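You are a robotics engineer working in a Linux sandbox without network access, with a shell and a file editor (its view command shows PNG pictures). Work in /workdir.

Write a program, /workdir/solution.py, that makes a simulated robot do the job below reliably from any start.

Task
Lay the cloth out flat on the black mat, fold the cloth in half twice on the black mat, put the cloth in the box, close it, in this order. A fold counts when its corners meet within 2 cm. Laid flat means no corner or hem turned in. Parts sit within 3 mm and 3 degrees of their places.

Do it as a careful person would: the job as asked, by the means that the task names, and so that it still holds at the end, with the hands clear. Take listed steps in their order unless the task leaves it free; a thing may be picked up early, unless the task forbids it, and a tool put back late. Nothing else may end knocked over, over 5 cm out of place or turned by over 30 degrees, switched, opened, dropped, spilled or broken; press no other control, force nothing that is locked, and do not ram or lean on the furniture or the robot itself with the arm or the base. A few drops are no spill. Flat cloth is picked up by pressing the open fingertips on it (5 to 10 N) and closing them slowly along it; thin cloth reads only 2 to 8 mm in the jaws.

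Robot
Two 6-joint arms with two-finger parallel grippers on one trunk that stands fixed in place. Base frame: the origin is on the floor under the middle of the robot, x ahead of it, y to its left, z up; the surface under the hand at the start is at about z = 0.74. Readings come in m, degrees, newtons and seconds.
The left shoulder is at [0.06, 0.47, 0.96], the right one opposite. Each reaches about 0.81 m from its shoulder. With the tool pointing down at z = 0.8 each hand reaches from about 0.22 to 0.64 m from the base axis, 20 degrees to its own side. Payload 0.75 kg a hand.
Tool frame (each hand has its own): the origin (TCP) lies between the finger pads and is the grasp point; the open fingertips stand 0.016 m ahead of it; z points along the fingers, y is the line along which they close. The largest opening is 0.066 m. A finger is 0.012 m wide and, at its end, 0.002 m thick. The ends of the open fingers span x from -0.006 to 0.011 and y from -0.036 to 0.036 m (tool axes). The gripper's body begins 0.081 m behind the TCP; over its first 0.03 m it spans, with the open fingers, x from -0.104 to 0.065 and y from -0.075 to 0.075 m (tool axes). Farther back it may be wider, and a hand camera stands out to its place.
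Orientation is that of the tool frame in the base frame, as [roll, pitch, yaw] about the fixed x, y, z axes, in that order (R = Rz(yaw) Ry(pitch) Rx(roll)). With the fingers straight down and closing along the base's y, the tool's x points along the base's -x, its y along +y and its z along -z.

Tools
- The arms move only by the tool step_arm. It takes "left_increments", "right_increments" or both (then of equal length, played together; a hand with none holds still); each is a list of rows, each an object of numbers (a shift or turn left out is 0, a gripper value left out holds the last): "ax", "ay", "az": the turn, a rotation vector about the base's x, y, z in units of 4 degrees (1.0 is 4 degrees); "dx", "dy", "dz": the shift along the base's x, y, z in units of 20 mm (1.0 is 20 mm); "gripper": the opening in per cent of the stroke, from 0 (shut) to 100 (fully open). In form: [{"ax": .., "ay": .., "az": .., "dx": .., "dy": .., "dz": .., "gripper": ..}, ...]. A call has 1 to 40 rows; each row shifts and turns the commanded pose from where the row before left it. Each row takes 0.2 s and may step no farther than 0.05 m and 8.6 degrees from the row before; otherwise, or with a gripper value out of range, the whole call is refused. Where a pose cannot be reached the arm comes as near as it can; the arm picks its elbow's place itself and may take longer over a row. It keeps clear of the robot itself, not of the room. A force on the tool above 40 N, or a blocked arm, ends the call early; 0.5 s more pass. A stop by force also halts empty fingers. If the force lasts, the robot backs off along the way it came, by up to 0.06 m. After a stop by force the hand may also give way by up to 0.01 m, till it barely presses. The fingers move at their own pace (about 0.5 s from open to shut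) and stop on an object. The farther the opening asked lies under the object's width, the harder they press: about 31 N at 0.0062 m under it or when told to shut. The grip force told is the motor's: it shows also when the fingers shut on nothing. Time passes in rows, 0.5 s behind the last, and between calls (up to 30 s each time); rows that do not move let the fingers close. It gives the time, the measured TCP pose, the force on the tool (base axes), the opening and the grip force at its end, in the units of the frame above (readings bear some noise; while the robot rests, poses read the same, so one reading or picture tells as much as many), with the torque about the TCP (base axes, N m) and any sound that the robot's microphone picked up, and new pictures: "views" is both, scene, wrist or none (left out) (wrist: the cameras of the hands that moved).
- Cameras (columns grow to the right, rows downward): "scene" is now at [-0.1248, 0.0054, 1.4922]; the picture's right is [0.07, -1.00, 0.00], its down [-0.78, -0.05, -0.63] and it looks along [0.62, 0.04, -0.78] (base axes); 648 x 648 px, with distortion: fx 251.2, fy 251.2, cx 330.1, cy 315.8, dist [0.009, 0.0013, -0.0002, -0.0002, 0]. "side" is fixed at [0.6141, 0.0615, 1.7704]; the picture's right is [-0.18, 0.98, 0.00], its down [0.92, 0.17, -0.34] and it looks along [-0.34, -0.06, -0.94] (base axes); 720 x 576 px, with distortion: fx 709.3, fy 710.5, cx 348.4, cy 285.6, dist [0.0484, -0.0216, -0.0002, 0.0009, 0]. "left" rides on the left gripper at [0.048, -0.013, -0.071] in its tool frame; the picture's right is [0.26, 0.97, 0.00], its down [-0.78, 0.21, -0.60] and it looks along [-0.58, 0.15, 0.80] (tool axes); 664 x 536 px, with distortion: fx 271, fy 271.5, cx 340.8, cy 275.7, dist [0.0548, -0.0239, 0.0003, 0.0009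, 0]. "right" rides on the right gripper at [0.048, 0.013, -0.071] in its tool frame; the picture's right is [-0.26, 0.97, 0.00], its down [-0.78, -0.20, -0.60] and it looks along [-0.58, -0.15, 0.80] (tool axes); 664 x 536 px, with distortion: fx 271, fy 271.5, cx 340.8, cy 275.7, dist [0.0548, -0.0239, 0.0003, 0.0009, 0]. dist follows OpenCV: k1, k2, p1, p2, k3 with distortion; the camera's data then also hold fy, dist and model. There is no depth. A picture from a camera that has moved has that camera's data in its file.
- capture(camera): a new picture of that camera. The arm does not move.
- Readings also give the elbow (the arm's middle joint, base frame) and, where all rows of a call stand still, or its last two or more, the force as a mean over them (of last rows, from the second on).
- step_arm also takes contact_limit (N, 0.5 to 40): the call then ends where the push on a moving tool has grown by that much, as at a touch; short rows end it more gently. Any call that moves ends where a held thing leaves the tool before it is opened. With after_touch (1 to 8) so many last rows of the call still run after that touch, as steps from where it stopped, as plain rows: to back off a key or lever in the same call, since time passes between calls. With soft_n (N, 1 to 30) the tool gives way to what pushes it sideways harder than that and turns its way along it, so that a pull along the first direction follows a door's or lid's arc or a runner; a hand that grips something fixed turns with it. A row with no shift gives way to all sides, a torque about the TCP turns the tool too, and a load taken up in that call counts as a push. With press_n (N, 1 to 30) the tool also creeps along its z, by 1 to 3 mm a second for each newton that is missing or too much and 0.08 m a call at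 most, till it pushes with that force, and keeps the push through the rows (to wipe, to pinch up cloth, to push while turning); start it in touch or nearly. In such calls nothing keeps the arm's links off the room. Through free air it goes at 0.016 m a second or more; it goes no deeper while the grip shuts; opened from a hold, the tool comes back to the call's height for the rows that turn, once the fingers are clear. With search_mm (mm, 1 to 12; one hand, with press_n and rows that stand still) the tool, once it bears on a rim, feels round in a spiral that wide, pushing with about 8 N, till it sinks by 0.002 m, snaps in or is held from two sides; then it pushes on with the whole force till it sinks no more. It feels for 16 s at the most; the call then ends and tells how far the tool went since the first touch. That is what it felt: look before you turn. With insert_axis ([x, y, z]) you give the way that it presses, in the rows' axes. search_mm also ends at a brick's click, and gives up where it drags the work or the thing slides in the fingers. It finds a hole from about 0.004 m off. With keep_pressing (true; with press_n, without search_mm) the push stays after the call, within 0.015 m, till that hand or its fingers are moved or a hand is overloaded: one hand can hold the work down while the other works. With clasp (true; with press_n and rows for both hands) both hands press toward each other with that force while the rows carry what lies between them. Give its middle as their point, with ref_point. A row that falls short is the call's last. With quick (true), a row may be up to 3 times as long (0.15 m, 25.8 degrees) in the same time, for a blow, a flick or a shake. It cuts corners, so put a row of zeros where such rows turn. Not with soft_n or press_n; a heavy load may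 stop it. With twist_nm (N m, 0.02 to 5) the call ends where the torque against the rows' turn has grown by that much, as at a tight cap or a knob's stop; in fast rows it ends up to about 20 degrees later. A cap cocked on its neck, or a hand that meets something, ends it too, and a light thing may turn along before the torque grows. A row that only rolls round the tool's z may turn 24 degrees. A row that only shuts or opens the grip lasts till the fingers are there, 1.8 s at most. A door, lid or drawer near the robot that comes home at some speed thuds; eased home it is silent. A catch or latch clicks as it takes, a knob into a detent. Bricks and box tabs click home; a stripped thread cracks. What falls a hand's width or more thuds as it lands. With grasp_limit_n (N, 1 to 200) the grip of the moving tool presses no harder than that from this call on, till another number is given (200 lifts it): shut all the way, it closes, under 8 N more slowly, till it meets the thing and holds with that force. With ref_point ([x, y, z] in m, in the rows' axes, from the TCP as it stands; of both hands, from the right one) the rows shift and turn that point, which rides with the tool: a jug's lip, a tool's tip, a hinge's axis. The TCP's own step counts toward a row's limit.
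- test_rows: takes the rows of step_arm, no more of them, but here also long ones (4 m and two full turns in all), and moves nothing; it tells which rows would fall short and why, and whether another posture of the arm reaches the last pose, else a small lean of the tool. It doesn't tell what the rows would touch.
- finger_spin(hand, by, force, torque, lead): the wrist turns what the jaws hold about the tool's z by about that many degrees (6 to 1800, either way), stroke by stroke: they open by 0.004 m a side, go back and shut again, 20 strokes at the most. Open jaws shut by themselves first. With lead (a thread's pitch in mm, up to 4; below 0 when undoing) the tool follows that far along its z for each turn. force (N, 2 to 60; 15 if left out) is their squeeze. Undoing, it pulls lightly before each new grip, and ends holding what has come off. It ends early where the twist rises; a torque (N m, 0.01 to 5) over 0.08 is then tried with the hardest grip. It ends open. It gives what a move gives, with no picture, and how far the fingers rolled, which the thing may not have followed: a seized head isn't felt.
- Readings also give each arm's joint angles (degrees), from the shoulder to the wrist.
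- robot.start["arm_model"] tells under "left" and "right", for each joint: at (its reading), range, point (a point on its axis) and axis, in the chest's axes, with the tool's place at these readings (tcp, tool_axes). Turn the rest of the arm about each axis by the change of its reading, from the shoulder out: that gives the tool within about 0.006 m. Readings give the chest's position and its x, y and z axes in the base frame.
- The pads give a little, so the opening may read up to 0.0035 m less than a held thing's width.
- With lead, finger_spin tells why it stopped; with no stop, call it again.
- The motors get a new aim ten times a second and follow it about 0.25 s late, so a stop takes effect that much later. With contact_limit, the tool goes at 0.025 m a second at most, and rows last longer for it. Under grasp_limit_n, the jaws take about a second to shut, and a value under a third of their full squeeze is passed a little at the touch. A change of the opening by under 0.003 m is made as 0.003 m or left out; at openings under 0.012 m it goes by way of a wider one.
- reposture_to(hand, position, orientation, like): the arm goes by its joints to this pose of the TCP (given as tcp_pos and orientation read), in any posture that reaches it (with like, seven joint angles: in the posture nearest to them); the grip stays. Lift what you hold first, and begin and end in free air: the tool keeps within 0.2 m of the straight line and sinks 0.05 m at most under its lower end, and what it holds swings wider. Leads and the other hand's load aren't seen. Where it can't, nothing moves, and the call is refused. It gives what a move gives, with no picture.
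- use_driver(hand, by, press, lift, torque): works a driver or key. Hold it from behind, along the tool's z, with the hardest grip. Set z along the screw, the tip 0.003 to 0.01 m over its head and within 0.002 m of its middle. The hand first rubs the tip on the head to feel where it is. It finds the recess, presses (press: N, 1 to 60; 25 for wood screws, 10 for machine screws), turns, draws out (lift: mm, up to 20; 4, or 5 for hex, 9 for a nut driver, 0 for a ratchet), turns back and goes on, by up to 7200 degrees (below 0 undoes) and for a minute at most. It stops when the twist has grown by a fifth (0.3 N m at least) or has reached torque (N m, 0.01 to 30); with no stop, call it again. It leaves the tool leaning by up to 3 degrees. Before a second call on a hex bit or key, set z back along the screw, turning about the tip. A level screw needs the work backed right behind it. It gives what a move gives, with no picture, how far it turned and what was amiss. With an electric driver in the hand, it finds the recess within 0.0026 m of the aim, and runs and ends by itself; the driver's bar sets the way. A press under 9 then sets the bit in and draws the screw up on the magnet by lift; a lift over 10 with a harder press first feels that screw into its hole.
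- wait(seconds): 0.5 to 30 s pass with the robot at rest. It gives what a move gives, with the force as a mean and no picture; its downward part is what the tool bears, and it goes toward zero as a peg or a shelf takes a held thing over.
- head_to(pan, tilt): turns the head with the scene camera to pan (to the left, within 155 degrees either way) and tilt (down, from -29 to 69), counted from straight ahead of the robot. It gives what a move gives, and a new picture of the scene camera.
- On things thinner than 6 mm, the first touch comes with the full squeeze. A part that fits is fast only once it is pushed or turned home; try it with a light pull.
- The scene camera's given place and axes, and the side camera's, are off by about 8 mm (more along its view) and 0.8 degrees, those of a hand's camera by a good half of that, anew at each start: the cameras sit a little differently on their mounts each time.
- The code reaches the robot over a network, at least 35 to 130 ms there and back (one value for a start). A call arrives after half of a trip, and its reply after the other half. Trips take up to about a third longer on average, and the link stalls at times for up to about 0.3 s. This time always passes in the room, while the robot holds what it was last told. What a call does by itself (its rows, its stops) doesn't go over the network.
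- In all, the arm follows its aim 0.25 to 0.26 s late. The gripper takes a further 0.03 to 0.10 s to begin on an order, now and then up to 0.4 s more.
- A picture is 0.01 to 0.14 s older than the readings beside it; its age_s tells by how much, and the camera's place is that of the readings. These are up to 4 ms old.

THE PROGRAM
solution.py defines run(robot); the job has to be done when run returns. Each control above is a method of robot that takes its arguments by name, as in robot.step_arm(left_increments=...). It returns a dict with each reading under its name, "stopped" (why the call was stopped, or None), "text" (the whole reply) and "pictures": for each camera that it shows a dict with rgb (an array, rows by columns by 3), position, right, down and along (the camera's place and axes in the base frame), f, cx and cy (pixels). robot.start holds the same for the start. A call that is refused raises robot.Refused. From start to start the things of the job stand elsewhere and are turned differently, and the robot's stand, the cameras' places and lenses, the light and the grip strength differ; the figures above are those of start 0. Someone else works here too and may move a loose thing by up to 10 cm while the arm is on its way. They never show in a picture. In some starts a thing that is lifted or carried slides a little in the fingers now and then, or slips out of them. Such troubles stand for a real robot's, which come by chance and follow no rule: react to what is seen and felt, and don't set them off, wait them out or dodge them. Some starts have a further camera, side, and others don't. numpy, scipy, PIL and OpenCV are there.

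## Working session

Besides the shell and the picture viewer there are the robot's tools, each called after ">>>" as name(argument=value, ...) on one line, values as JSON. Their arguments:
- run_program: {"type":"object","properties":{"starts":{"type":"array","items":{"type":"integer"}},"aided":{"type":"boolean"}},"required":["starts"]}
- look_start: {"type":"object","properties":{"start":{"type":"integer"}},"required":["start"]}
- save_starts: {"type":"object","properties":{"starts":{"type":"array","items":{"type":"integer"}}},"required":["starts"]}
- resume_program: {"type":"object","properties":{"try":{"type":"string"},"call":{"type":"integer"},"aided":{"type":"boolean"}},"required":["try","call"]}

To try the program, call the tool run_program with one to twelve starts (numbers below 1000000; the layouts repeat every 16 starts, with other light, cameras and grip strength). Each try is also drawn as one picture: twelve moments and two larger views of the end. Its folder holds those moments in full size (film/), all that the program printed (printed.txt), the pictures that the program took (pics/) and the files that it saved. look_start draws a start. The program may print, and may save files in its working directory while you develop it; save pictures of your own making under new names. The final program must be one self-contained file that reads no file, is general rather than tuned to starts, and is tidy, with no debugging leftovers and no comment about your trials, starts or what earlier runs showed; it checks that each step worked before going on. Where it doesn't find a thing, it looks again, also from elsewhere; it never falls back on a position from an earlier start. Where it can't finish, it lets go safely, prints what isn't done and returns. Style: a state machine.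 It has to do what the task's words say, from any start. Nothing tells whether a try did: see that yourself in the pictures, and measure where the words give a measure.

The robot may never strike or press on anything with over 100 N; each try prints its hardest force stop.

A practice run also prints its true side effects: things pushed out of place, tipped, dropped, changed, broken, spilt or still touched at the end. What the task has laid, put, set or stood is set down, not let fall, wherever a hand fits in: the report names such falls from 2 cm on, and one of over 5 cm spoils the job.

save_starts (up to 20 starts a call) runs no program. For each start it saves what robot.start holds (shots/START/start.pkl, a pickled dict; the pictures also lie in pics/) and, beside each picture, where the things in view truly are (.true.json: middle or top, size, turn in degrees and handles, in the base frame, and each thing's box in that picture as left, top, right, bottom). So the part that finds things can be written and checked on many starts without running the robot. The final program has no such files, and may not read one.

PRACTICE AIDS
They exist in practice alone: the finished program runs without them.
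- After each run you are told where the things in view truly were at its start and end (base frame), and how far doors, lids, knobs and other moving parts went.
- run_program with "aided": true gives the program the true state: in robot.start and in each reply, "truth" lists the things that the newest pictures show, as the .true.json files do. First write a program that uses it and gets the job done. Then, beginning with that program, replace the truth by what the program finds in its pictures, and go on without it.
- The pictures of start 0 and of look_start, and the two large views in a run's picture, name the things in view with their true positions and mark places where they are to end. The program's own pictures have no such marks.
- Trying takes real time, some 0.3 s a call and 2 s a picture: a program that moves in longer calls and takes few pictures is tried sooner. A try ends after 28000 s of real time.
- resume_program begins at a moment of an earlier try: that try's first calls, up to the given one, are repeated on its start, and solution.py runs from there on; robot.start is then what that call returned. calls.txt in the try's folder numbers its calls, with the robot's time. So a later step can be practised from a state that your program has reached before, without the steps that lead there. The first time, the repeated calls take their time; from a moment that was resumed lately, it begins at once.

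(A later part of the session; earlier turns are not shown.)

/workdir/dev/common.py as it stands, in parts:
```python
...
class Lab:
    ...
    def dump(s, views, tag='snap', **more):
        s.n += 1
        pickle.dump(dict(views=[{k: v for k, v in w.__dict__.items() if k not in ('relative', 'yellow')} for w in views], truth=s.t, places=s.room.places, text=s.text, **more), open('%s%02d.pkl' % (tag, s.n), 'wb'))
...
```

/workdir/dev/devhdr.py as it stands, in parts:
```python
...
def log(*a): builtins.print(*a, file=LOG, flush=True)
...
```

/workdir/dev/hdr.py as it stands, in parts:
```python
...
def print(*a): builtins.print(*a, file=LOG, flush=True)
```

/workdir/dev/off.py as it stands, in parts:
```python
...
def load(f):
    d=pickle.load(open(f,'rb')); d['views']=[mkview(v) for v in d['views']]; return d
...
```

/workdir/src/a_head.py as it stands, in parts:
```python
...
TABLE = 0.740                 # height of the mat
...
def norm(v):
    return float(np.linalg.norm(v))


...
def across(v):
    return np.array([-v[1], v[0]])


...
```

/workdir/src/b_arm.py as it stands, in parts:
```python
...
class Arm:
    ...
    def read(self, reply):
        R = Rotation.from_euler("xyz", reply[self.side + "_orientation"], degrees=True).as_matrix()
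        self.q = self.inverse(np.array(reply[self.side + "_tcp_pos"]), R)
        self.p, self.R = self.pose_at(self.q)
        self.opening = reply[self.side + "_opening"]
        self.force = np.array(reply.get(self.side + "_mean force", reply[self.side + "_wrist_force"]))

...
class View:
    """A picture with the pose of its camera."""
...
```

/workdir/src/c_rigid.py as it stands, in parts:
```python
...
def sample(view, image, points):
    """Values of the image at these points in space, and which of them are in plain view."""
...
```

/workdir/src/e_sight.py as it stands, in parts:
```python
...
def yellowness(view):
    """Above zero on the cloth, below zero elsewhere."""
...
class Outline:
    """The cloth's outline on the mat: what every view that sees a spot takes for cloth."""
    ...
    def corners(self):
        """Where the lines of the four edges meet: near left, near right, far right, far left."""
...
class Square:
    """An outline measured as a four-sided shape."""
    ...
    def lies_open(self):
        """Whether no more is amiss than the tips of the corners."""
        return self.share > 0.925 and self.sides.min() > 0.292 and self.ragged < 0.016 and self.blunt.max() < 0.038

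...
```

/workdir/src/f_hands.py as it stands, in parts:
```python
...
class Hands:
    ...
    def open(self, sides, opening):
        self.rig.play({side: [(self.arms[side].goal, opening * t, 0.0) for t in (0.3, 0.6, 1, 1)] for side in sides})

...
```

```bash
cd /workdir; cat > dev/flips.py <<'P'
import sys,glob,re
for d in sorted(glob.glob('runs/%s_start*'%sys.argv[1])):
    out=[]
    for l in open(d+'/log.txt'):
        if l.startswith('== fold_once'): out.append('FOLD'+l.split()[-1]); 
        elif 'FLIP' in l: out[-1]='flip'+l.split()[-1]
        elif l.startswith('CHOSEN'): out.append('step' if l.count("('")==2 else 'one')
        elif l.startswith('== iron'): out.append('iron')
        elif l.startswith('CORNERS'):
            v=re.findall(r'in(-?\d+) lat(-?\d+) z(-?\d+) b(\d+)',l); out.append('['+' '.join('%s/%s'%(a[0],a[3])+('^' if int(a[2])>3 else '') for a in v)+']')
    print(d[-2:],' '.join(out))
P
python3 dev/flips.py 085; python3 dev/flips.py 079
```

```text
64 step step step step [-3/4^ 5/9 -3/1 21/17] iron [-2/4^ -0/3 -2/1 9/10] FOLDt=363 step step
65 
66 step step [4/5 -2/4 4/8^ 2/1^] iron [5/6 -0/5 2/6^ -2/1^] step [6/6 13/18 -2/4^ 7/2^] iron [5/6 14/19 -3/2^ 7/3^] flip-1.0 [1/2^ -9/3^ 14/10^ 8/7] iron [1/1^ -11/7^ 6/2^ 8/7] FOLDt=452 step [20/20^ -17/0^ 8/4^ 9/6] step [19/17^ -1/4 18/10^ 3/7^] iron [13/13^ -0/4 12/7^ 1/5] FOLDt=647 step
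67 
68 step step one one step step [2/1 20/22^ 11/14 16/10^] step [9/8 17/19^ -0/1^ 1/0^] iron [10/9 5/9^ -6/1 2/2^] FOLDt=503 step step
69 step step [-5/3 -1/4 22/12 18/6^] step [0/7^ 3/8 20/12 1/3^] iron [-0/7^ 0/7^ 20/11 -7/1^] step [8/13^ 3/7 11/5 -2/2^] iron [3/8^ 0/4 12/6 -1/1^] FOLDt=409
70 step step [-4/2 5/12^ 17/10 13/10] step [7/9^ 8/14^ 13/14 8/6] iron [1/4^ -2/6^ 8/8 7/5] FOLDt=342 step step
74 step step step [2/2^ 27/30^ 1/3^ 2/2] iron [1/2^ 26/28^ 5/9 0/0] flip-1.0 [20/12^ 1/6^ 16/14^ 4/2^] iron [11/10^ -0/8 7/10 6/3^] FOLDt=431
75 step step step [-3/1 0/5 4/11^ 10/8] iron [-3/1 0/6 2/6^ 7/6] step [-10/4^ 5/11^ 7/2^ -7/4] step [-8/1^ 7/13^ 7/4^ 3/6] step [3/6^ 3/9^ 18/7^ 7/5] iron [3/6^ 1/6^ 11/5^ 6/4] FOLDt=501
76 step step step step step step step [18/20^ 6/7^ 3/3 20/8^] iron [16/18^ 5/7 4/5 9/1^] flip-1.0 [-1/2 31/24^ 5/6 15/13^] iron [1/4 13/13^ 2/3 9/9^] FOLDt=622
78 step step step step [-1/6^ 6/7^ -16/3 27/21] step [-2/5^ 12/16^ 14/8 7/8] iron [-5/3^ 4/7^ 10/4 7/8] FOLDt=570
79 step step step [32/22 11/16^ 3/5 7/6] iron [37/20 -3/2 3/6 9/8] flip-1.0 [32/19 -2/3 4/2^ 26/11] iron [38/20 0/6 3/2^ 7/5] flip-1.0 [36/21 0/6 9/5^ 8/9] iron [37/20 4/8 7/8 5/5] flip-1.0 [25/21 0/6 5/4^ 4/4] iron [30/20 4/9 4/2^ 3/2] flip-1.0 [20/18 2/7 13/6^ 10/9] iron [24/18 -0/5 5/3^ 7/6] flip-1.0
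48 step step [4/6^ 2/4 7/5^ 2/7] iron [1/4 2/3 4/5^ 1/6] FOLDt=322 step step step step [-1/2 18/17 13/14 18/17] iron
49 step step [3/3^ 7/5 4/7 -1/6] iron [-1/0^ 5/3 3/6 -6/3] FOLDt=291 step step [0/2 7/4 4/6 -1/2^] iron [2/2 7/4 -5/1 -4/1^] FOLDt=654
50 step step step [41/24 4/6^ 14/14^ 12/11] iron [41/20 0/4 9/10^ 10/9] flip-1.0 [23/13^ 13/17^ 3/5^ 25/15^] iron [8/7^ 6/10 3/5^ 17/9^] FOLDt=516 step
51 step step [2/3^ 12/17^ 19/15^ 17/10^] iron [1/3 11/16 13/8^ 9/5^] flip-1.0 [15/17 -1/3 10/12 6/5] iron [7/9 2/7 8/10 10/9] FOLDt=383 step step step
52 step step step step [11/8^ 18/22^ -1/3^ 8/8^] iron [9/10 6/8 1/4 9/9^] FOLDt=363 step step step step step step step
53 step step [3/10 2/9 20/13 0/8^] step [4/10 -1/3^ 13/8 9/7^] iron [-2/4 1/4 10/6 3/4^] FOLDt=355 step step [4/13^ 14/16 5/2^ 22/13] iron [0/9 17/15 7/1^ 20/11] FOLDt=686
54 step step [3/7 10/16 -11/2 35/22] step [-3/1^ 12/18 4/2^ 25/20] iron [-1/1^ 16/15 5/3^ 33/16] flip1.0 [18/17^ -4/3^ 39/20^ 7/2^] iron [13/14^ -4/3 20/9^ 9/3^] FOLDt=456 step step
55 step step step step [-1/8 17/20^ 7/3 4/4] iron [-1/7 11/12 6/4 4/4] FOLDt=396 step step step
57 step step step [6/9 17/14 -23/14^ 12/16^] step [-5/2^ 17/12 4/3^ 8/7^] iron [-8/3 9/5 3/2^ -2/3^] FOLDt=372 step step step step
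58 step step [4/8^ 0/7 21/9 -6/2^] step [5/10^ 0/7 20/11 -3/3^] step [2/7^ -0/5 18/18 27/18^] iron [2/7^ -1/4 30/19 10/11] flip1.0 step step step [13/1^ 0/7^ 23/13^ 39/6^] step step
59 step step step step step step [3/6^ 5/11 20/17 22/10] iron [4/6^ 0/5 8/7 21/9] FOLDt=462
61 step step step [-3/10^ 18/15 11/8^ 15/7^] step [3/8^ 3/12 7/1^ 12/6] iron [3/8^ 2/11 3/2 18/12] FOLDt=384
```

```bash
cd /workdir; cat dev/off.py; cat > dev/tuck.py <<'P'
exec(open('/workdir/dev/off.py').read())
log=lambda *a: None
import sys
from multiprocessing import Pool
def one(f):
    d=pickle.load(open(f,'rb'))
    if not d['truth'] or d['truth']['lies_open']<0.9 or d['text']!='spread': return []
    views=[]
    for w in d['views']:
        v=View.__new__(View); v.__dict__.update(w); views.append(v)
    o=Outline(views); sq=Square(o); oc=np.array(d['truth']['own_corners']); out=[]
    if not sq.lies_open(): return []
    for k in range(4):
        i=int(np.linalg.norm(oc[:,:2]-sq.corners[k],axis=1).argmin()); c=sq.corners[k]; u=sq.outward[k]
        g=np.stack(np.meshgrid(np.arange(-0.05,0.015,0.0005),np.arange(-0.04,0.04,0.0005),indexing='ij'),-1)
        P=np.c_[(c+g[...,:1]*u+g[...,1:]*across(u)).reshape(-1,2),np.full(g[...,0].size,TABLE+0.002)]
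        ims=[]
        for v in views:
            val,seen=sample(v,yellowness(v),P); rgb,_=sample(v,v.rgb,P)
            if seen.mean()>0.97: ims.append((norm(v.C[:2]-c),val.reshape(g.shape[:2]).astype(np.float16),rgb.reshape(*g.shape[:2],3).astype(np.uint8)))
        out.append(dict(f=f,k=k,inn=(c-oc[i,:2])@u,lat=(c-oc[i,:2])@across(u),z=oc[i,2]-TABLE,b=sq.blunt[k],ims=sorted(ims,key=lambda t:t[0]),depth=-np.linalg.norm(o.rim-oc[i,:2],axis=1).min()))
    return out
if __name__=='__main__':
    with Pool(2) as p: R=sum(p.map(one,sorted(glob.glob('runs/079_*/snap*.pkl')+glob.glob('runs/085_*/snap*.pkl'))),[])
    pickle.dump(R,open('/tmp/tuck.pkl','wb')); print(len(R))
P
time python3 dev/tuck.py
```

```text
import sys,glob,os,pickle,io,builtins
src=''.join(open(f).read() for f in sorted(glob.glob('/workdir/src/[a-y]_*.py')))
exec(src)
np.set_printoptions(precision=4, suppress=True, linewidth=170)
log=print
def mkview(d):
    v=View.__new__(View); v.__dict__.update(d); return v
def load(f):
    d=pickle.load(open(f,'rb')); d['views']=[mkview(v) for v in d['views']]; return d
def thing(r, n):
    t = [t for t in r.get('truth', []) if t['name'] == n]
    return t[0] if t else None
def state(f):
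    st=pickle.load(open(f,'rb')); rig=Rig.__new__(Rig); rig.arms={}; rig.scene_error=st['scene']; rig.stopped=None
    for s,d in st['arms'].items():
        a=Arm.__new__(Arm); a.__dict__.update(d); rig.arms[s]=a
    room=Room(rig); room.places=st['places']; return rig,room
_c=open('/workdir/dev/common.py').read()
exec(_c[_c.index('def topview'):_c.index('SHOTS = []')]); exec(_c[_c.index('def mosaic'):_c.index('class Lab')])
def grid(ims,cols,out='/workdir/view/m.png'):
    ims=list(ims)
    while len(ims)%cols: ims.append(np.zeros_like(ims[0]))
    cv2.imwrite(out,np.vstack([np.hstack(ims[i:i+cols]) for i in range(0,len(ims),cols)]))
308
real	0m24.011s
user	0m44.501s
sys	0m1.993s
```

```bash
cd /workdir && ls src dev | head -150 && wc -l src/* && cat src/h_fold.py
```

```text
dev:
_state.py
base.py
brief.py
cal1.py
cal2.py
cal3.py
common.py
corn.py
cyc.py
devhdr.py
e1.py
e10.py
e11.py
e12.py
e13.py
e14.py
e15.py
e16.py
e17.py
e18.py
e19.py
e2.py
e20.py
e21.py
e22.py
e23.py
e24.py
e25.py
e26.py
e27.py
e28.py
e29.py
e3.py
e30.py
e31.py
e32.py
e33.py
e34.py
e35.py
e36.py
e37.py
e38.py
e39.py
e4.py
e40.py
e41.py
e42.py
e43.py
e44.py
e45.py
e46.py
e47.py
e48.py
e49.py
e5.py
e50.py
e51.py
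e52.py
e53.py
e54.py
e55.py
e56.py
e6.py
e7.py
e8.py
e9.py
final.sh
fitcoll.py
fitcoll2.py
flips.py
fold.py
fr.py
fr2.py
full.py
hdr.py
iron.py
kin.py
lab.py
last.sh
lg
lib0.py
mk.sh
mkm.sh
mkr.sh
mock.py
mont.py
obs.py
off.py
pick.py
replay.py
res
s.py
sh.py
sh2.py
sh3.py
sh4.py
sh5.py
stage.py
t.py
t_box.py
t_cal.py
t_cal2.py
t_cal3.py
t_col.py
t_fr.py
t_geo.py
t_handle.py
t_model.py
t_reach.py
tuck.py
u.py
v.py
w.py
x.py
y.py
z.py

src:
a_head.py
b_arm.py
c_rigid.py
d_room.py
e_sight.py
f_hands.py
g_box.py
g_spread.py
h_fold.py
i_job.py
z_run.py
    94 src/a_head.py
   352 src/b_arm.py
   223 src/c_rigid.py
   145 src/d_room.py
   310 src/e_sight.py
   221 src/f_hands.py
   139 src/g_box.py
   124 src/g_spread.py
   237 src/h_fold.py
   206 src/i_job.py
     4 src/z_run.py
  2055 total


# ---------------------------------------------------------------- folding

class Folder:
    """Folds by lifting the fold line and laying the two halves down together, their corners trailing."""
    HANG = 0.92               # height of the fingertips while the halves hang free
    OPENING = 0.052
    LEAN = 16                 # of the fingers that take two hems at once
    PUSH, INSET, BACK, CREST = 0.026, 0.007, 0.010, 0.010
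    LAYER = 0.0012            # thickness of the cloth
    DESCENT = ((0.005, 0.891), (0.125, 0.860), (0.215, 0.79), (0.24, 0.765), (0.25, 0.753))       # distance gone and height
    TRAIL = 38.0
    FOLD_BITE = (0.002, 0.042)
    EAR = -25.0
    STOW_WAY = ((-0.14, 1.04), (-0.14, 0.975), (-0.06, 0.93), (0.0, 0.88), (0.05, 0.82), (0.075, 0.785), (0.09, 0.765))

    def __init__(self, rig, room, hands):
        self.rig, self.room, self.hands = rig, room, hands

    def lay(self, start, way, trail=0.0):
        """Carries the held fold line to `start`, turns it across `way` and lays it down along that.

        On the way down the fingers tilt back by `trail` degrees, since layers that bend together shift on each other.
        """
        hands = self.hands
        tips = {side: hands.tip(side)[:2] for side in SIDES}
        middle = (tips["left"] + tips["right"]) / 2
        tips = {side: tip + unit(tip - middle) * 0.002 for side, tip in tips.items()}
        twist = wrap(90.0 - heading(tips["left"] - tips["right"]))
        course = [(middle, 0.80, 0.0, 0.0), (middle, self.HANG, 0.0, 0.0), (start, self.HANG, twist, 0.0)]
        course += [(start + way * gone, z, twist, trail * min(1.0, gone / 0.2)) for gone, z in self.DESCENT]
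        ways = {side: [(at_height(point, z) + rot_z(angle) @ at_height(tips[side] - middle, 0.0), hands.closing(side) + angle,
                        at_height(across(way), 0.0) * tilt) for point, z, angle, tilt in course] for side in SIDES}
        hands.carry({side: points[:3] for side, points in ways.items()}, step=0.015, rest=2)
        JOB.truth('hang %s' % [self.rig.arms[k].opening for k in SIDES]); JOB.side_shot('hang')  #dev
        hands.carry({side: points[3:] for side, points in ways.items()}, step=0.015, rest=2)
        JOB.truth('laid %s %s' % ([self.rig.arms[k].opening for k in SIDES], [self.rig.arms[k].R[:, 2].round(2) for k in SIDES]))  #dev

    def once(self, square):
        """Folds the flat cloth across the middle of its left and right hems."""
        corners = square.corners
        middles = {"left": (corners[0] + corners[3]) / 2, "right": (corners[1] + corners[2]) / 2}
        line = unit(middles["left"] - middles["right"])
        grips = self.room.together(*[self.room.grips(side, middles[side] - SIGN[side] * line * 0.010, heading(across(line)), self.OPENING)
                                     for side in SIDES], 0.04)
        if not grips:
            raise Trouble("the hems are out of reach")
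        self.hands.approach(grips)
        if self.hands.pinch(grips, tries=3):
            self.lay(np.array([0.208, -0.05]), direction(0.0))
        self.hands.let_go(SIDES)

    def heel_axes(self, point, line, lean):
        """The left hand closing across this line, its fingers pointing a little along it."""
        return turn(at_height(across(line), 0.0) * -lean) @ hand_axes(self.room.natural("left", point, heading(across(line))))

    @staticmethod
    def heel(R):
        """The edge of the leaning fingertips that touches, from the TCP."""
        return R @ [0.008 if R[2, 0] < 0 else -0.004, 0.0, TIP]

    def heel_height(self):
        arm = self.rig.arms["left"]
        return (arm.p + self.heel(arm.R))[2]

    def heel_pose(self, point, R):
        return at_height(point, TABLE + 0.002) - self.heel(R), R

    def feel(self, point, R, within):
        """Sets the heel of the left fingers down to within so much of this point; returns its height."""
        arm, aim = self.rig.arms["left"], point
        for _ in range(3):
            if self.hands.tip("left")[2] < TABLE + 0.02:
                self.rig.go({"left": raised(self.hands.pose("left"), 0.03)})
            self.hands.touch_down({"left": self.heel_pose(aim, R)})
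            heel = arm.p + self.heel(arm.R)
            miss = heel[:2] - point
            if abs(miss @ unit(R[:2, 0])) < within and norm(miss) < within + 0.002:
                break
            aim = aim - 0.5 * miss
        log('  FEEL', (1000 * miss).round(1), round(1000 * (heel[2] - TABLE), 2), arm.force, 'roll %.2f' % math.degrees(arm.R[2, 1]))  #dev
        return heel[2]

    def level(self, point, R):
        """Finds by touch how the open left fingers stand level on the mat at this point; returns their axes and the mat's height."""
        arm, heights, slopes = self.rig.arms["left"], [], []
        axis = unit(np.cross(R[:, 1], UP))
        for roll in (2.5, -2.5):
            heights.append(self.feel(point, turn(axis * roll) @ R, 0.006))
            slopes.append(arm.R[2, 1])
        half = arm.opening / 2 + 0.001
        error = ((heights[0] - heights[1]) / half - sum(slopes)) / 2
        log('  LEVEL %.2f' % math.degrees(error), np.degrees(slopes))  #dev
        return turn(axis * -math.degrees(error)) @ R, heights[0] - half * (slopes[0] + error)

    def layers_at(self, square, k):
        """Feels how many layers lie a little way in from this corner, and a little farther."""
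        corner, out = square.corners[k], square.outward[k]
        R = self.heel_axes(corner, out, 20)
        self.rig.park(["right"])
        self.hands.approach([Grip("left", self.heel_pose(corner + out * 0.008, R), None, 0.0, 0.0)])
        mat, *heights = (self.feel(corner - out * inset, R, within) for inset, within in ((-0.008, 0.004), (0.018, 0.002), (0.030, 0.003)))
        self.hands.lift_off(["left"])
        log('  THICK', ((np.array(heights) - mat) / self.LAYER).round(2))  #dev
        return [round((height - mat) / self.LAYER) for height in heights]

    def take_hems(self, hem, line):
        """The left hand takes both layers of the strip at this point of its hems; True if it holds them.

        A pinch gathers only the layer that the fingers rest on. So the upper hem is pushed back and the lower one
        is pinched into a ridge; then the upper one is drawn back over that ridge and gathered round it.
        """
        hands, R = self.hands, self.heel_axes(hem, line, self.LEAN)
        if self.room.clearance(*self.heel_pose(hem - line * 0.009, R), self.OPENING) < 0.003:
            raise Trouble("there is no room at the hems")
        self.rig.park(["right"])
        hands.approach([Grip("left", self.heel_pose(hem, R), None, self.OPENING, 0.0)])
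        R, mat = self.level(hem - line * 0.012, R)
        for push in (self.PUSH, 0.012, 0.012):
            self.feel(hem + line * (0.016 if push == self.PUSH else 0.022), R, 0.005)
            hands.press(["left"], 6.0)
            hands.shove({"left": line * push}, 6.0)
            layers = round((self.feel(hem + line * self.INSET, R, 0.002) - mat) / self.LAYER)
            log('  LAYERS', layers); JOB.wide('left', 'layers %d' % layers)  #dev
            if layers <= 1:
                break
        hands.shut(["left"])
        hands.keep_going({"left": [raised(hands.pose("left"), 0.004)]}, step=0.01)
        log('  SHUT', self.rig.arms['left'].opening); JOB.wide('left', 'first'); JOB.truth('first')  #dev
        hands.open(["left"], self.OPENING)
        self.feel(hem + line * 0.027, R, 0.004)
        JOB.wide('left', 'again')  #dev
        hands.press(["left"], 6.0)
        hands.shove({"left": -line * self.BACK}, 6.0)
        JOB.wide('left', 'back')  #dev
        crest = raised(hands.pose("left"), mat + self.CREST - self.heel_height())
        self.rig.go({"left": raised(crest, 0.010)})
        self.rig.go({"left": raised(crest, 0.010)}, opening=0.028, rest=2)
        self.rig.settle({"left": crest}, step=0.005)
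        log('  CREST', hands.tip('left'), round(1000 * (self.heel_height() - mat), 1)); JOB.wide('left', 'crest')  #dev
        hands.shut(["left"], 0.0)
        hands.keep_going({"left": [raised(hands.pose("left"), 0.003)]}, step=0.01)
        log('  HEMS', self.rig.arms['left'].opening); JOB.wide('left', 'held'); JOB.truth('held')  #dev
        return hands.holds("left")

    def take_fold(self, point, line):
        """The right hand comes in low beside the left one and pinches the strip's folded edge; True if it holds it."""
        rig, room, along = self.rig, self.room, across(line)
        tip = at_height(self.hands.tip("left"), TABLE + 0.012)
        lefts = [Grip("left", with_tip(tip, hand_axes(heading(along), lean)), heading(along), 0.0, 0.4 * lean) for lean in range(self.LEAN, 52, 3)]
        lefts = [grip for grip in lefts if rig.arms["left"].margin(*grip.pose) > 3.0 and room.clearance(*grip.pose) > 0.006]
        grips = room.together(lefts, room.grips("right", point - line * self.FOLD_BITE[0], heading(along), self.FOLD_BITE[1]), 0.040)
        if not grips:
            raise Trouble("the folded edge is out of reach")
        left, right = grips
        self.hands.keep_going({"left": [left.pose]}, step=0.01)
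        rig.swing({"right": raised(moved(right.pose, -along * 0.10), 0.06)}, right.opening, rest=0)
        rig.follow({"right": [raised(moved(right.pose, -along * 0.07), 0.035), raised(right.pose, 0.025)]}, rest=0)
        JOB.truth('leaned %d %d' % (lean_of(left.pose), lean_of(right.pose)))  #dev
        return self.hands.pinch([right], tries=3)

    def twice(self, outline, square):
        """Folds the strip across the middle of its hems, which are near, and of its folded edge."""
        along = unit(square.corners[0] + square.corners[3] - square.corners[1] - square.corners[2])
        line = -across(along)
        depths = (outline.rim[np.abs((outline.rim - square.middle) @ along) < 0.03] - square.middle) @ line
        hem, fold = (square.middle + line * np.median(part) for part in (depths[depths < 0], depths[depths > 0]))
        if not self.take_hems(hem, line):
            self.hands.let_go(["left"])
        elif self.take_fold(fold, line) and self.hands.holds("left"):
            self.lay(np.array([0.56, 0.0]), direction(180.0), self.TRAIL)
            self.raise_ear()
            self.hands.let_go(SIDES)
        else:
            self.hands.let_go(SIDES)

    def raise_ear(self):
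        """Creases the corner that the right hand holds so that it stands up, to be taken again by its faces."""
        hands = self.hands
        tip = at_height(hands.tip("right"), TABLE + 0.007) - [0.003, 0.0, 0.0]
        hands.carry({"right": [(tip, hands.closing("right"), np.array([0.0, -self.EAR, 0.0]))]})
        hands.press(["right"], 8.0)
        log('  EAR', hands.tip('right'), self.rig.arms['right'].R[:, 2], self.rig.arms['right'].opening); JOB.truth('ear')  #dev
        self.ear = hands.tip("right")[:2]
        self.rig.go({"right": raised(hands.pose("right"), 0.005)})

    def way_in(self, into, out):
        """Poses that draw the hanging cloth along a diagonal of the box, so that it trails and comes to lie straight."""
        hands, box = self.hands, self.room.places["box"]
        here, first = hands.tip("left")[:2], hands.closing("left")
        last = first + wrap(heading(into) - heading(out))
        way = [(at_height(here - out * back, z), first) for back, z in ((0.005, 0.80), (0.05, 0.90), (0.10, 0.98), (0.10, 1.04))]
        way += [(at_height(box[:2] + into * gone, z), last) for gone, z in self.STOW_WAY]
        return hands.plan({"left": way}, 0.014, without=("inside",))

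    def stow(self, square):
        """Takes the folded cloth by the corner where both folds cross and lays it in the box; False if it was not picked up."""
        hands, box = self.hands, self.room.places["box"]
        out = square.outward[1]
        grips = self.room.grips("left", square.corners[1] - out * 0.017, heading(across(out)), 0.056)
        if not grips:
            raise Trouble("the folded cloth is out of reach")
        self.rig.park(["right"])
        hands.approach(grips[:1])
        if not hands.pinch(grips[:1], tries=2):
            hands.let_go(["left"])
            return False
        JOB.truth('taken %s' % self.rig.arms['left'].opening); JOB.wide('left', 'taken')  #dev
        for into in sorted((direction(box[2] + 45.0 + 90.0 * k) for k in range(4)), key=lambda into: -into @ out):
            try:
                route = self.way_in(into, out)
            except Trouble:
                continue
            log('  INTO', heading(into), heading(out))  #dev
            for gone, z in self.STOW_WAY[1:2]:  #dev
                n = int(np.argmin([norm(tip_of(p) - at_height(box[:2] + into * gone, z)) for p in route['left'][:-1]])) + 1  #dev
                hands.keep_going({'left': route['left'][:n]}, step=0.04, twist=7.5); JOB.truth('way %s' % self.rig.arms['left'].opening); JOB.box_side('way'); route = {'left': route['left'][n:]}  #dev
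            hands.keep_going(route, step=0.04, twist=7.5)
            JOB.truth('in %s' % self.rig.arms['left'].opening)  #dev
            hands.let_go(["left"], 0.024)
            return True
        raise Trouble("there is no way into the box")

    def retrieve(self, spots):
        """Pinches the cloth at the most central of these spots in the box and takes it back to the mat."""
        hands, box = self.hands, self.room.places["box"]
        covered = (np.linalg.norm(spots[:, None] - spots[None, ::4], axis=2) < 0.025).sum(1)
        spot = spots[np.argmax(covered / covered.max() - 8.0 * np.linalg.norm(spots - box[:2], axis=1))]
        grips = self.room.grips("left", spot, box[2], 0.05, leeway=45, height=TABLE + 0.004, without=("inside",))
        if not grips:
            raise Trouble("the cloth in the box is out of reach")
        hands.approach(grips[:1])
        if hands.pinch(grips[:1], tries=2):
            way = (at_height(spot, 0.90), at_height(spot, 1.08), (0.46, 0.0, 1.08), (0.45, -0.02, 0.95), (0.36, 0.06, 0.755))
            hands.carry({"left": [(point, hands.closing("left")) for point in way]}, without=("inside",))
        hands.let_go(["left"])
```

```bash
cd /workdir && cat dev/e56.py && cat src/i_job.py src/z_run.py && cat dev/full.py
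```

```text
def take_ear(F, side='left'):
    hands = H
    rig.park([OTHER[side]])
    for inset in (0.012, 0.018):
        grip = room.grips(side, F.ear + [0.002, inset], 0.0, 0.036, height=TABLE + 0.005)[0]
        grip.pose = with_tip(tip_of(grip.pose), turn([0, -10.0, 0]) @ grip.pose[1])
        hands.approach([grip]); rig.settle({side: grip.pose}, step=0.008, contact=False); log('AT', hands.tip(side), grip.closing)
        hands.shut([side], 0.0); hands.keep_going({side: [raised(hands.pose(side), 0.012)]}, step=0.01)
        L.truth('taken %s' % rig.arms[side].opening)
        if hands.holds(side): return True
        hands.let_go([side])

def low_drag(F):
    hands, box = H, room.places['box']
    if not take_ear(F): return
    here, first = hands.tip('left')[:2], hands.closing('left')
    tail = here + direction(45.0) * 0.17
    def at(angle, r, z): return (at_height(tail + direction(angle) * r, z), first + angle - 225.0)
    legs = [[at(225, 0.165, 0.785), at(215, 0.163, 0.80), at(190, 0.168, 0.80), at(165, 0.173, 0.80), at(140, 0.172, 0.82), at(115, 0.168, 0.84), at(90, 0.172, 0.84)],
            [((0.45, 0.30, 0.835), first - 140.0), ((0.435, 0.37, 0.83), first - 132.0)],
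            [((0.39, 0.43, 0.825), first - 115.0)],
            [((0.35, 0.46, 0.81), first - 100.0), ((0.347, 0.455, 0.765), first - 97.0)]]
    for leg in legs:
        hands.carry({'left': leg}, 0.014, without=('inside',)); L.truth('way %s' % rig.arms['left'].opening); spread4('way'); L.side_shot('way') if leg is legs[0] else L.box_side('way')
    hands.let_go(['left'], 0.024)

def run(robot):
    setup(robot, True); F.ear = EXTRA['ear']
    guard(low_drag, F); E.contents(); spread4('box')


# ---------------------------------------------------------------- the job

class Job:
    """The state machine. Each state looks at what there is, does one step if need be, and names the next state."""
    LID_ASIDE, BOX_ASIDE = np.array([0.36, -0.47]), np.array([0.41, 0.39])
    HAND_OVER = np.array([0.305, -0.06])      # where both hands reach the lid
    STEPS = ("lay the cloth out flat", "fold it once", "fold it a second time", "put it in the box", "close the box")
    STATES = {                # state: steps done when it begins, visits allowed, state after trouble
        "survey": (0, 3, "survey"),
        "clear": (0, 16, "clear"),
        "spread": (0, 40, "spread"),
        "iron": (0, 16, "spread"),
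        "fold_once": (1, 8, "spread"),
        "check_strip": (1, 24, "check_strip"),
        "fold_twice": (2, 8, "check_packet"),
        "check_packet": (2, 16, "check_packet"),
        "stow": (3, 6, "check_stowed"),
        "check_stowed": (3, 10, "check_stowed"),
        "return_box": (4, 6, "return_box"),
        "fetch_lid": (4, 14, "fetch_lid"),
        "close": (4, 6, "check_closed"),
        "check_closed": (4, 9, "check_closed"),
    }

    def __init__(self, robot):
        self.rig = Rig(robot)
        self.room = Room(self.rig)
        self.eyes = Eyes(self.rig, self.room)
        self.hands = Hands(self.rig, self.room)
        self.mover = Mover(self.rig, self.room, self.eyes)
        self.spreader = Spreader(self.rig, self.room, self.eyes, self.hands)
        self.folder = Folder(self.rig, self.room, self.hands)
        self.visits = dict.fromkeys(self.STATES, 0)
        self.home = None          # where the box stood before it was slid aside
        self.outline = self.square = None
        self.ironed = False

    def run(self, state="survey"):
        while state != "done":
            done, allowed, fallback = self.STATES[state]
            self.visits[state] += 1
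            JOB.enter(self, state)  #dev
            if self.visits[state] > allowed:
                self.make_safe()
                print("Gave up at '%s'. Not done: %s." % (state, ", ".join(self.STEPS[done:])))
                return
            try:
                state = getattr(self, state)()
            except (Trouble, self.rig.robot.Refused) as trouble:
                print("Trouble at '%s': %s" % (state, trouble))
                log('TROUBLE', state, trouble)  #dev
                self.make_safe()
                state = fallback
        self.rig.park()
        print("The cloth lies folded in the box, and the box is closed.")

    def make_safe(self):
        """Sets down what the hands hold, lets go and takes them out of the way."""
        def attempt(action, *arguments):
            try:
                action(*arguments)
            except (Trouble, self.rig.robot.Refused):
                return False
            return True

        for arm in self.rig.arms.values():
            arm.rebase()
        holding = [side for side in SIDES if self.hands.holds(side)]
        if holding:
            attempt(self.hands.set_down, holding)
        for side in SIDES:
            if side in holding or self.hands.tip(side)[2] < TABLE + 0.12:
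                attempt(self.hands.let_go, [side])
        for side in SIDES:
            if not attempt(self.rig.park, [side]):
                attempt(self.rig.unlock, side)

    def look(self):
        self.outline = self.eyes.cloth()
        self.square = Square(self.outline)
        return self.square

    def in_the_way(self):
        """The lid or the box if it stands where the cloth is to be spread, else None."""
        places = self.room.places
        if square(places["lid"], BOX_HALF)[:, 1].max() > -0.30:
            return "lid"
        return "box" if square(places["box"], BOX_HALF)[:, 1].min() < 0.225 else None

    def patience(self, state, after):
        """Limits are set well inside the task's, and widen towards them once a state has been visited so often."""
        return min(1.5, 1.0 + 0.5 * max(0, self.visits[state] - after) / (2 * after))

    def survey(self):
        self.eyes.survey()
        return "clear"

    def clear(self):
        self.eyes.glance()
        thing = self.in_the_way()
        if thing == "lid":
            self.mover.move_lid("right", [np.r_[self.LID_ASIDE, 90.0 * k] for k in range(4)])
        elif thing == "box":
            stood = self.mover.slide_box(self.BOX_ASIDE)
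            self.home = stood if self.home is None else self.home
        return "clear" if thing else "spread"

    def spread(self):
        square, ironed = self.look(), self.ironed
        log('UNEVEN %.2f' % square.unevenness()); square.share > 0.85 and corner_report(self.outline, square, 'ironed' if ironed else 'laid')  #dev
        if self.in_the_way():
            return "clear"
        if self.room.floor_gaps(self.outline.middle, without=("lid",))[0] < 0.0:
            return "check_stowed"
        if square.lies_open() and not ironed:
            return "iron"
        self.ironed = False
        if square.unevenness() < self.patience("iron", 3):
            return "fold_once"
        if square.lies_open() and square.blunt.max() > 0.013:
            self.spreader.turn_over(self.outline, square)
        else:
            self.spreader.step(self.outline)
        return "spread"

    def iron(self):
        self.ironed = True
        self.spreader.smooth(self.square, range(4))
        return "spread"

    def fold_once(self):
        self.folder.once(self.square)
        return "check_strip"

    def check_strip(self):
        square = self.look()
        log('STRIP %.0f' % (1000 * square.strip_error()))  #dev
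        if square.strip_error() < 0.016 * self.patience("fold_once", 1):
            return "fold_twice"
        self.spreader.held = list(square.corners[2:])
        return "spread"

    def fold_twice(self):
        self.folder.twice(self.outline, self.square)
        return "check_packet"

    def check_packet(self):
        square = self.look()
        error = square.packet_error()
        log('PACKET %.0f' % (1000 * error))  #dev
        if error > 0.045:
            self.spreader.held = []
            return "check_strip" if square.share > 0.45 else "spread"
        self.folder.layers_at(square, 3)
        JOB.truth('felt')  #dev
        return "stow"

    def stow(self):
        self.eyes.find("box", "left")
        return "check_stowed" if self.folder.stow(self.square) else "check_packet"

    def check_stowed(self):
        self.eyes.glance()
        spots, over_rim = self.eyes.contents()
        log('CONTENTS', len(spots) * 9e-6, over_rim)  #dev
        if len(spots) < 50:
            return "check_packet"
        if over_rim < 0.0002 and self.visits["stow"]:
            return "return_box"
        self.folder.retrieve(spots)
        return "check_stowed"

    def return_box(self):
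        self.eyes.glance()
        if self.home is None or norm(self.room.places["box"][:2] - self.home[:2]) < 0.036:
            return "fetch_lid"
        self.mover.slide_box(self.home[:2], short=0.022)
        return "return_box"

    def fetch_lid(self):
        self.eyes.glance()
        lid = self.room.places["lid"]
        if norm(lid[:2] - self.rig.arms["left"].shoulder[:2]) < norm(self.HAND_OVER - self.rig.arms["left"].shoulder[:2]) + 0.015:
            return "close"
        self.mover.move_lid("right", self.hand_over_places())
        return "fetch_lid"

    def hand_over_places(self):
        return [np.r_[self.HAND_OVER, yaw] for yaw in (90.0, -90.0)]

    def close(self):
        self.mover.close_box()
        return "check_closed"

    def check_closed(self):
        if not self.eyes.lid_on_box():
            return "fetch_lid"
        lid, box = self.eyes.find("lid", "left", TABLE + SEAT), self.room.places["box"]
        proud = self.eyes.excess["lid"] - self.eyes.excess["box"]
        log('CLOSED?', (lid - box) * [1000, 1000, 1], proud * 1000, JOB.get('box lid'), JOB.get('cloth box'))  #dev
        if proud < 0.003 and norm(lid[:2] - box[:2]) < 0.008 and abs(wrap(lid[2] - box[2], 90.0)) < 3.0:
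            return "done"
        self.mover.move_lid("left", self.hand_over_places(), TABLE + SEAT)
        return "check_closed"


def run(robot):
    Job(robot).run()
import traceback
def run(robot):
    global JOB
    job = Job(robot); JOB = Lab(job.rig, job.room); JOB.limit = 720
    V = int(abs(robot.start['left_tcp_pos'][0] * 1e4 + robot.start['right_tcp_pos'][1] * 1e4 + 0.5))
    Folder.FOLD_BITE = ((0.006, 0.052), (0.002, 0.042))[V % 2]; log('VARIANT', Folder.FOLD_BITE)
    def stop():
        if job.rig.reply['time'] > 640: raise SystemExit
        job.folder.retrieve(job.eyes.contents()[0]); return 'spread'
    job.return_box = stop
    try: job.run()
    except SystemExit: log('TIME')
    except Exception: log(traceback.format_exc())
    log('END t=%.0f' % job.rig.reply['time'], job.visits); JOB.truth('end')
```

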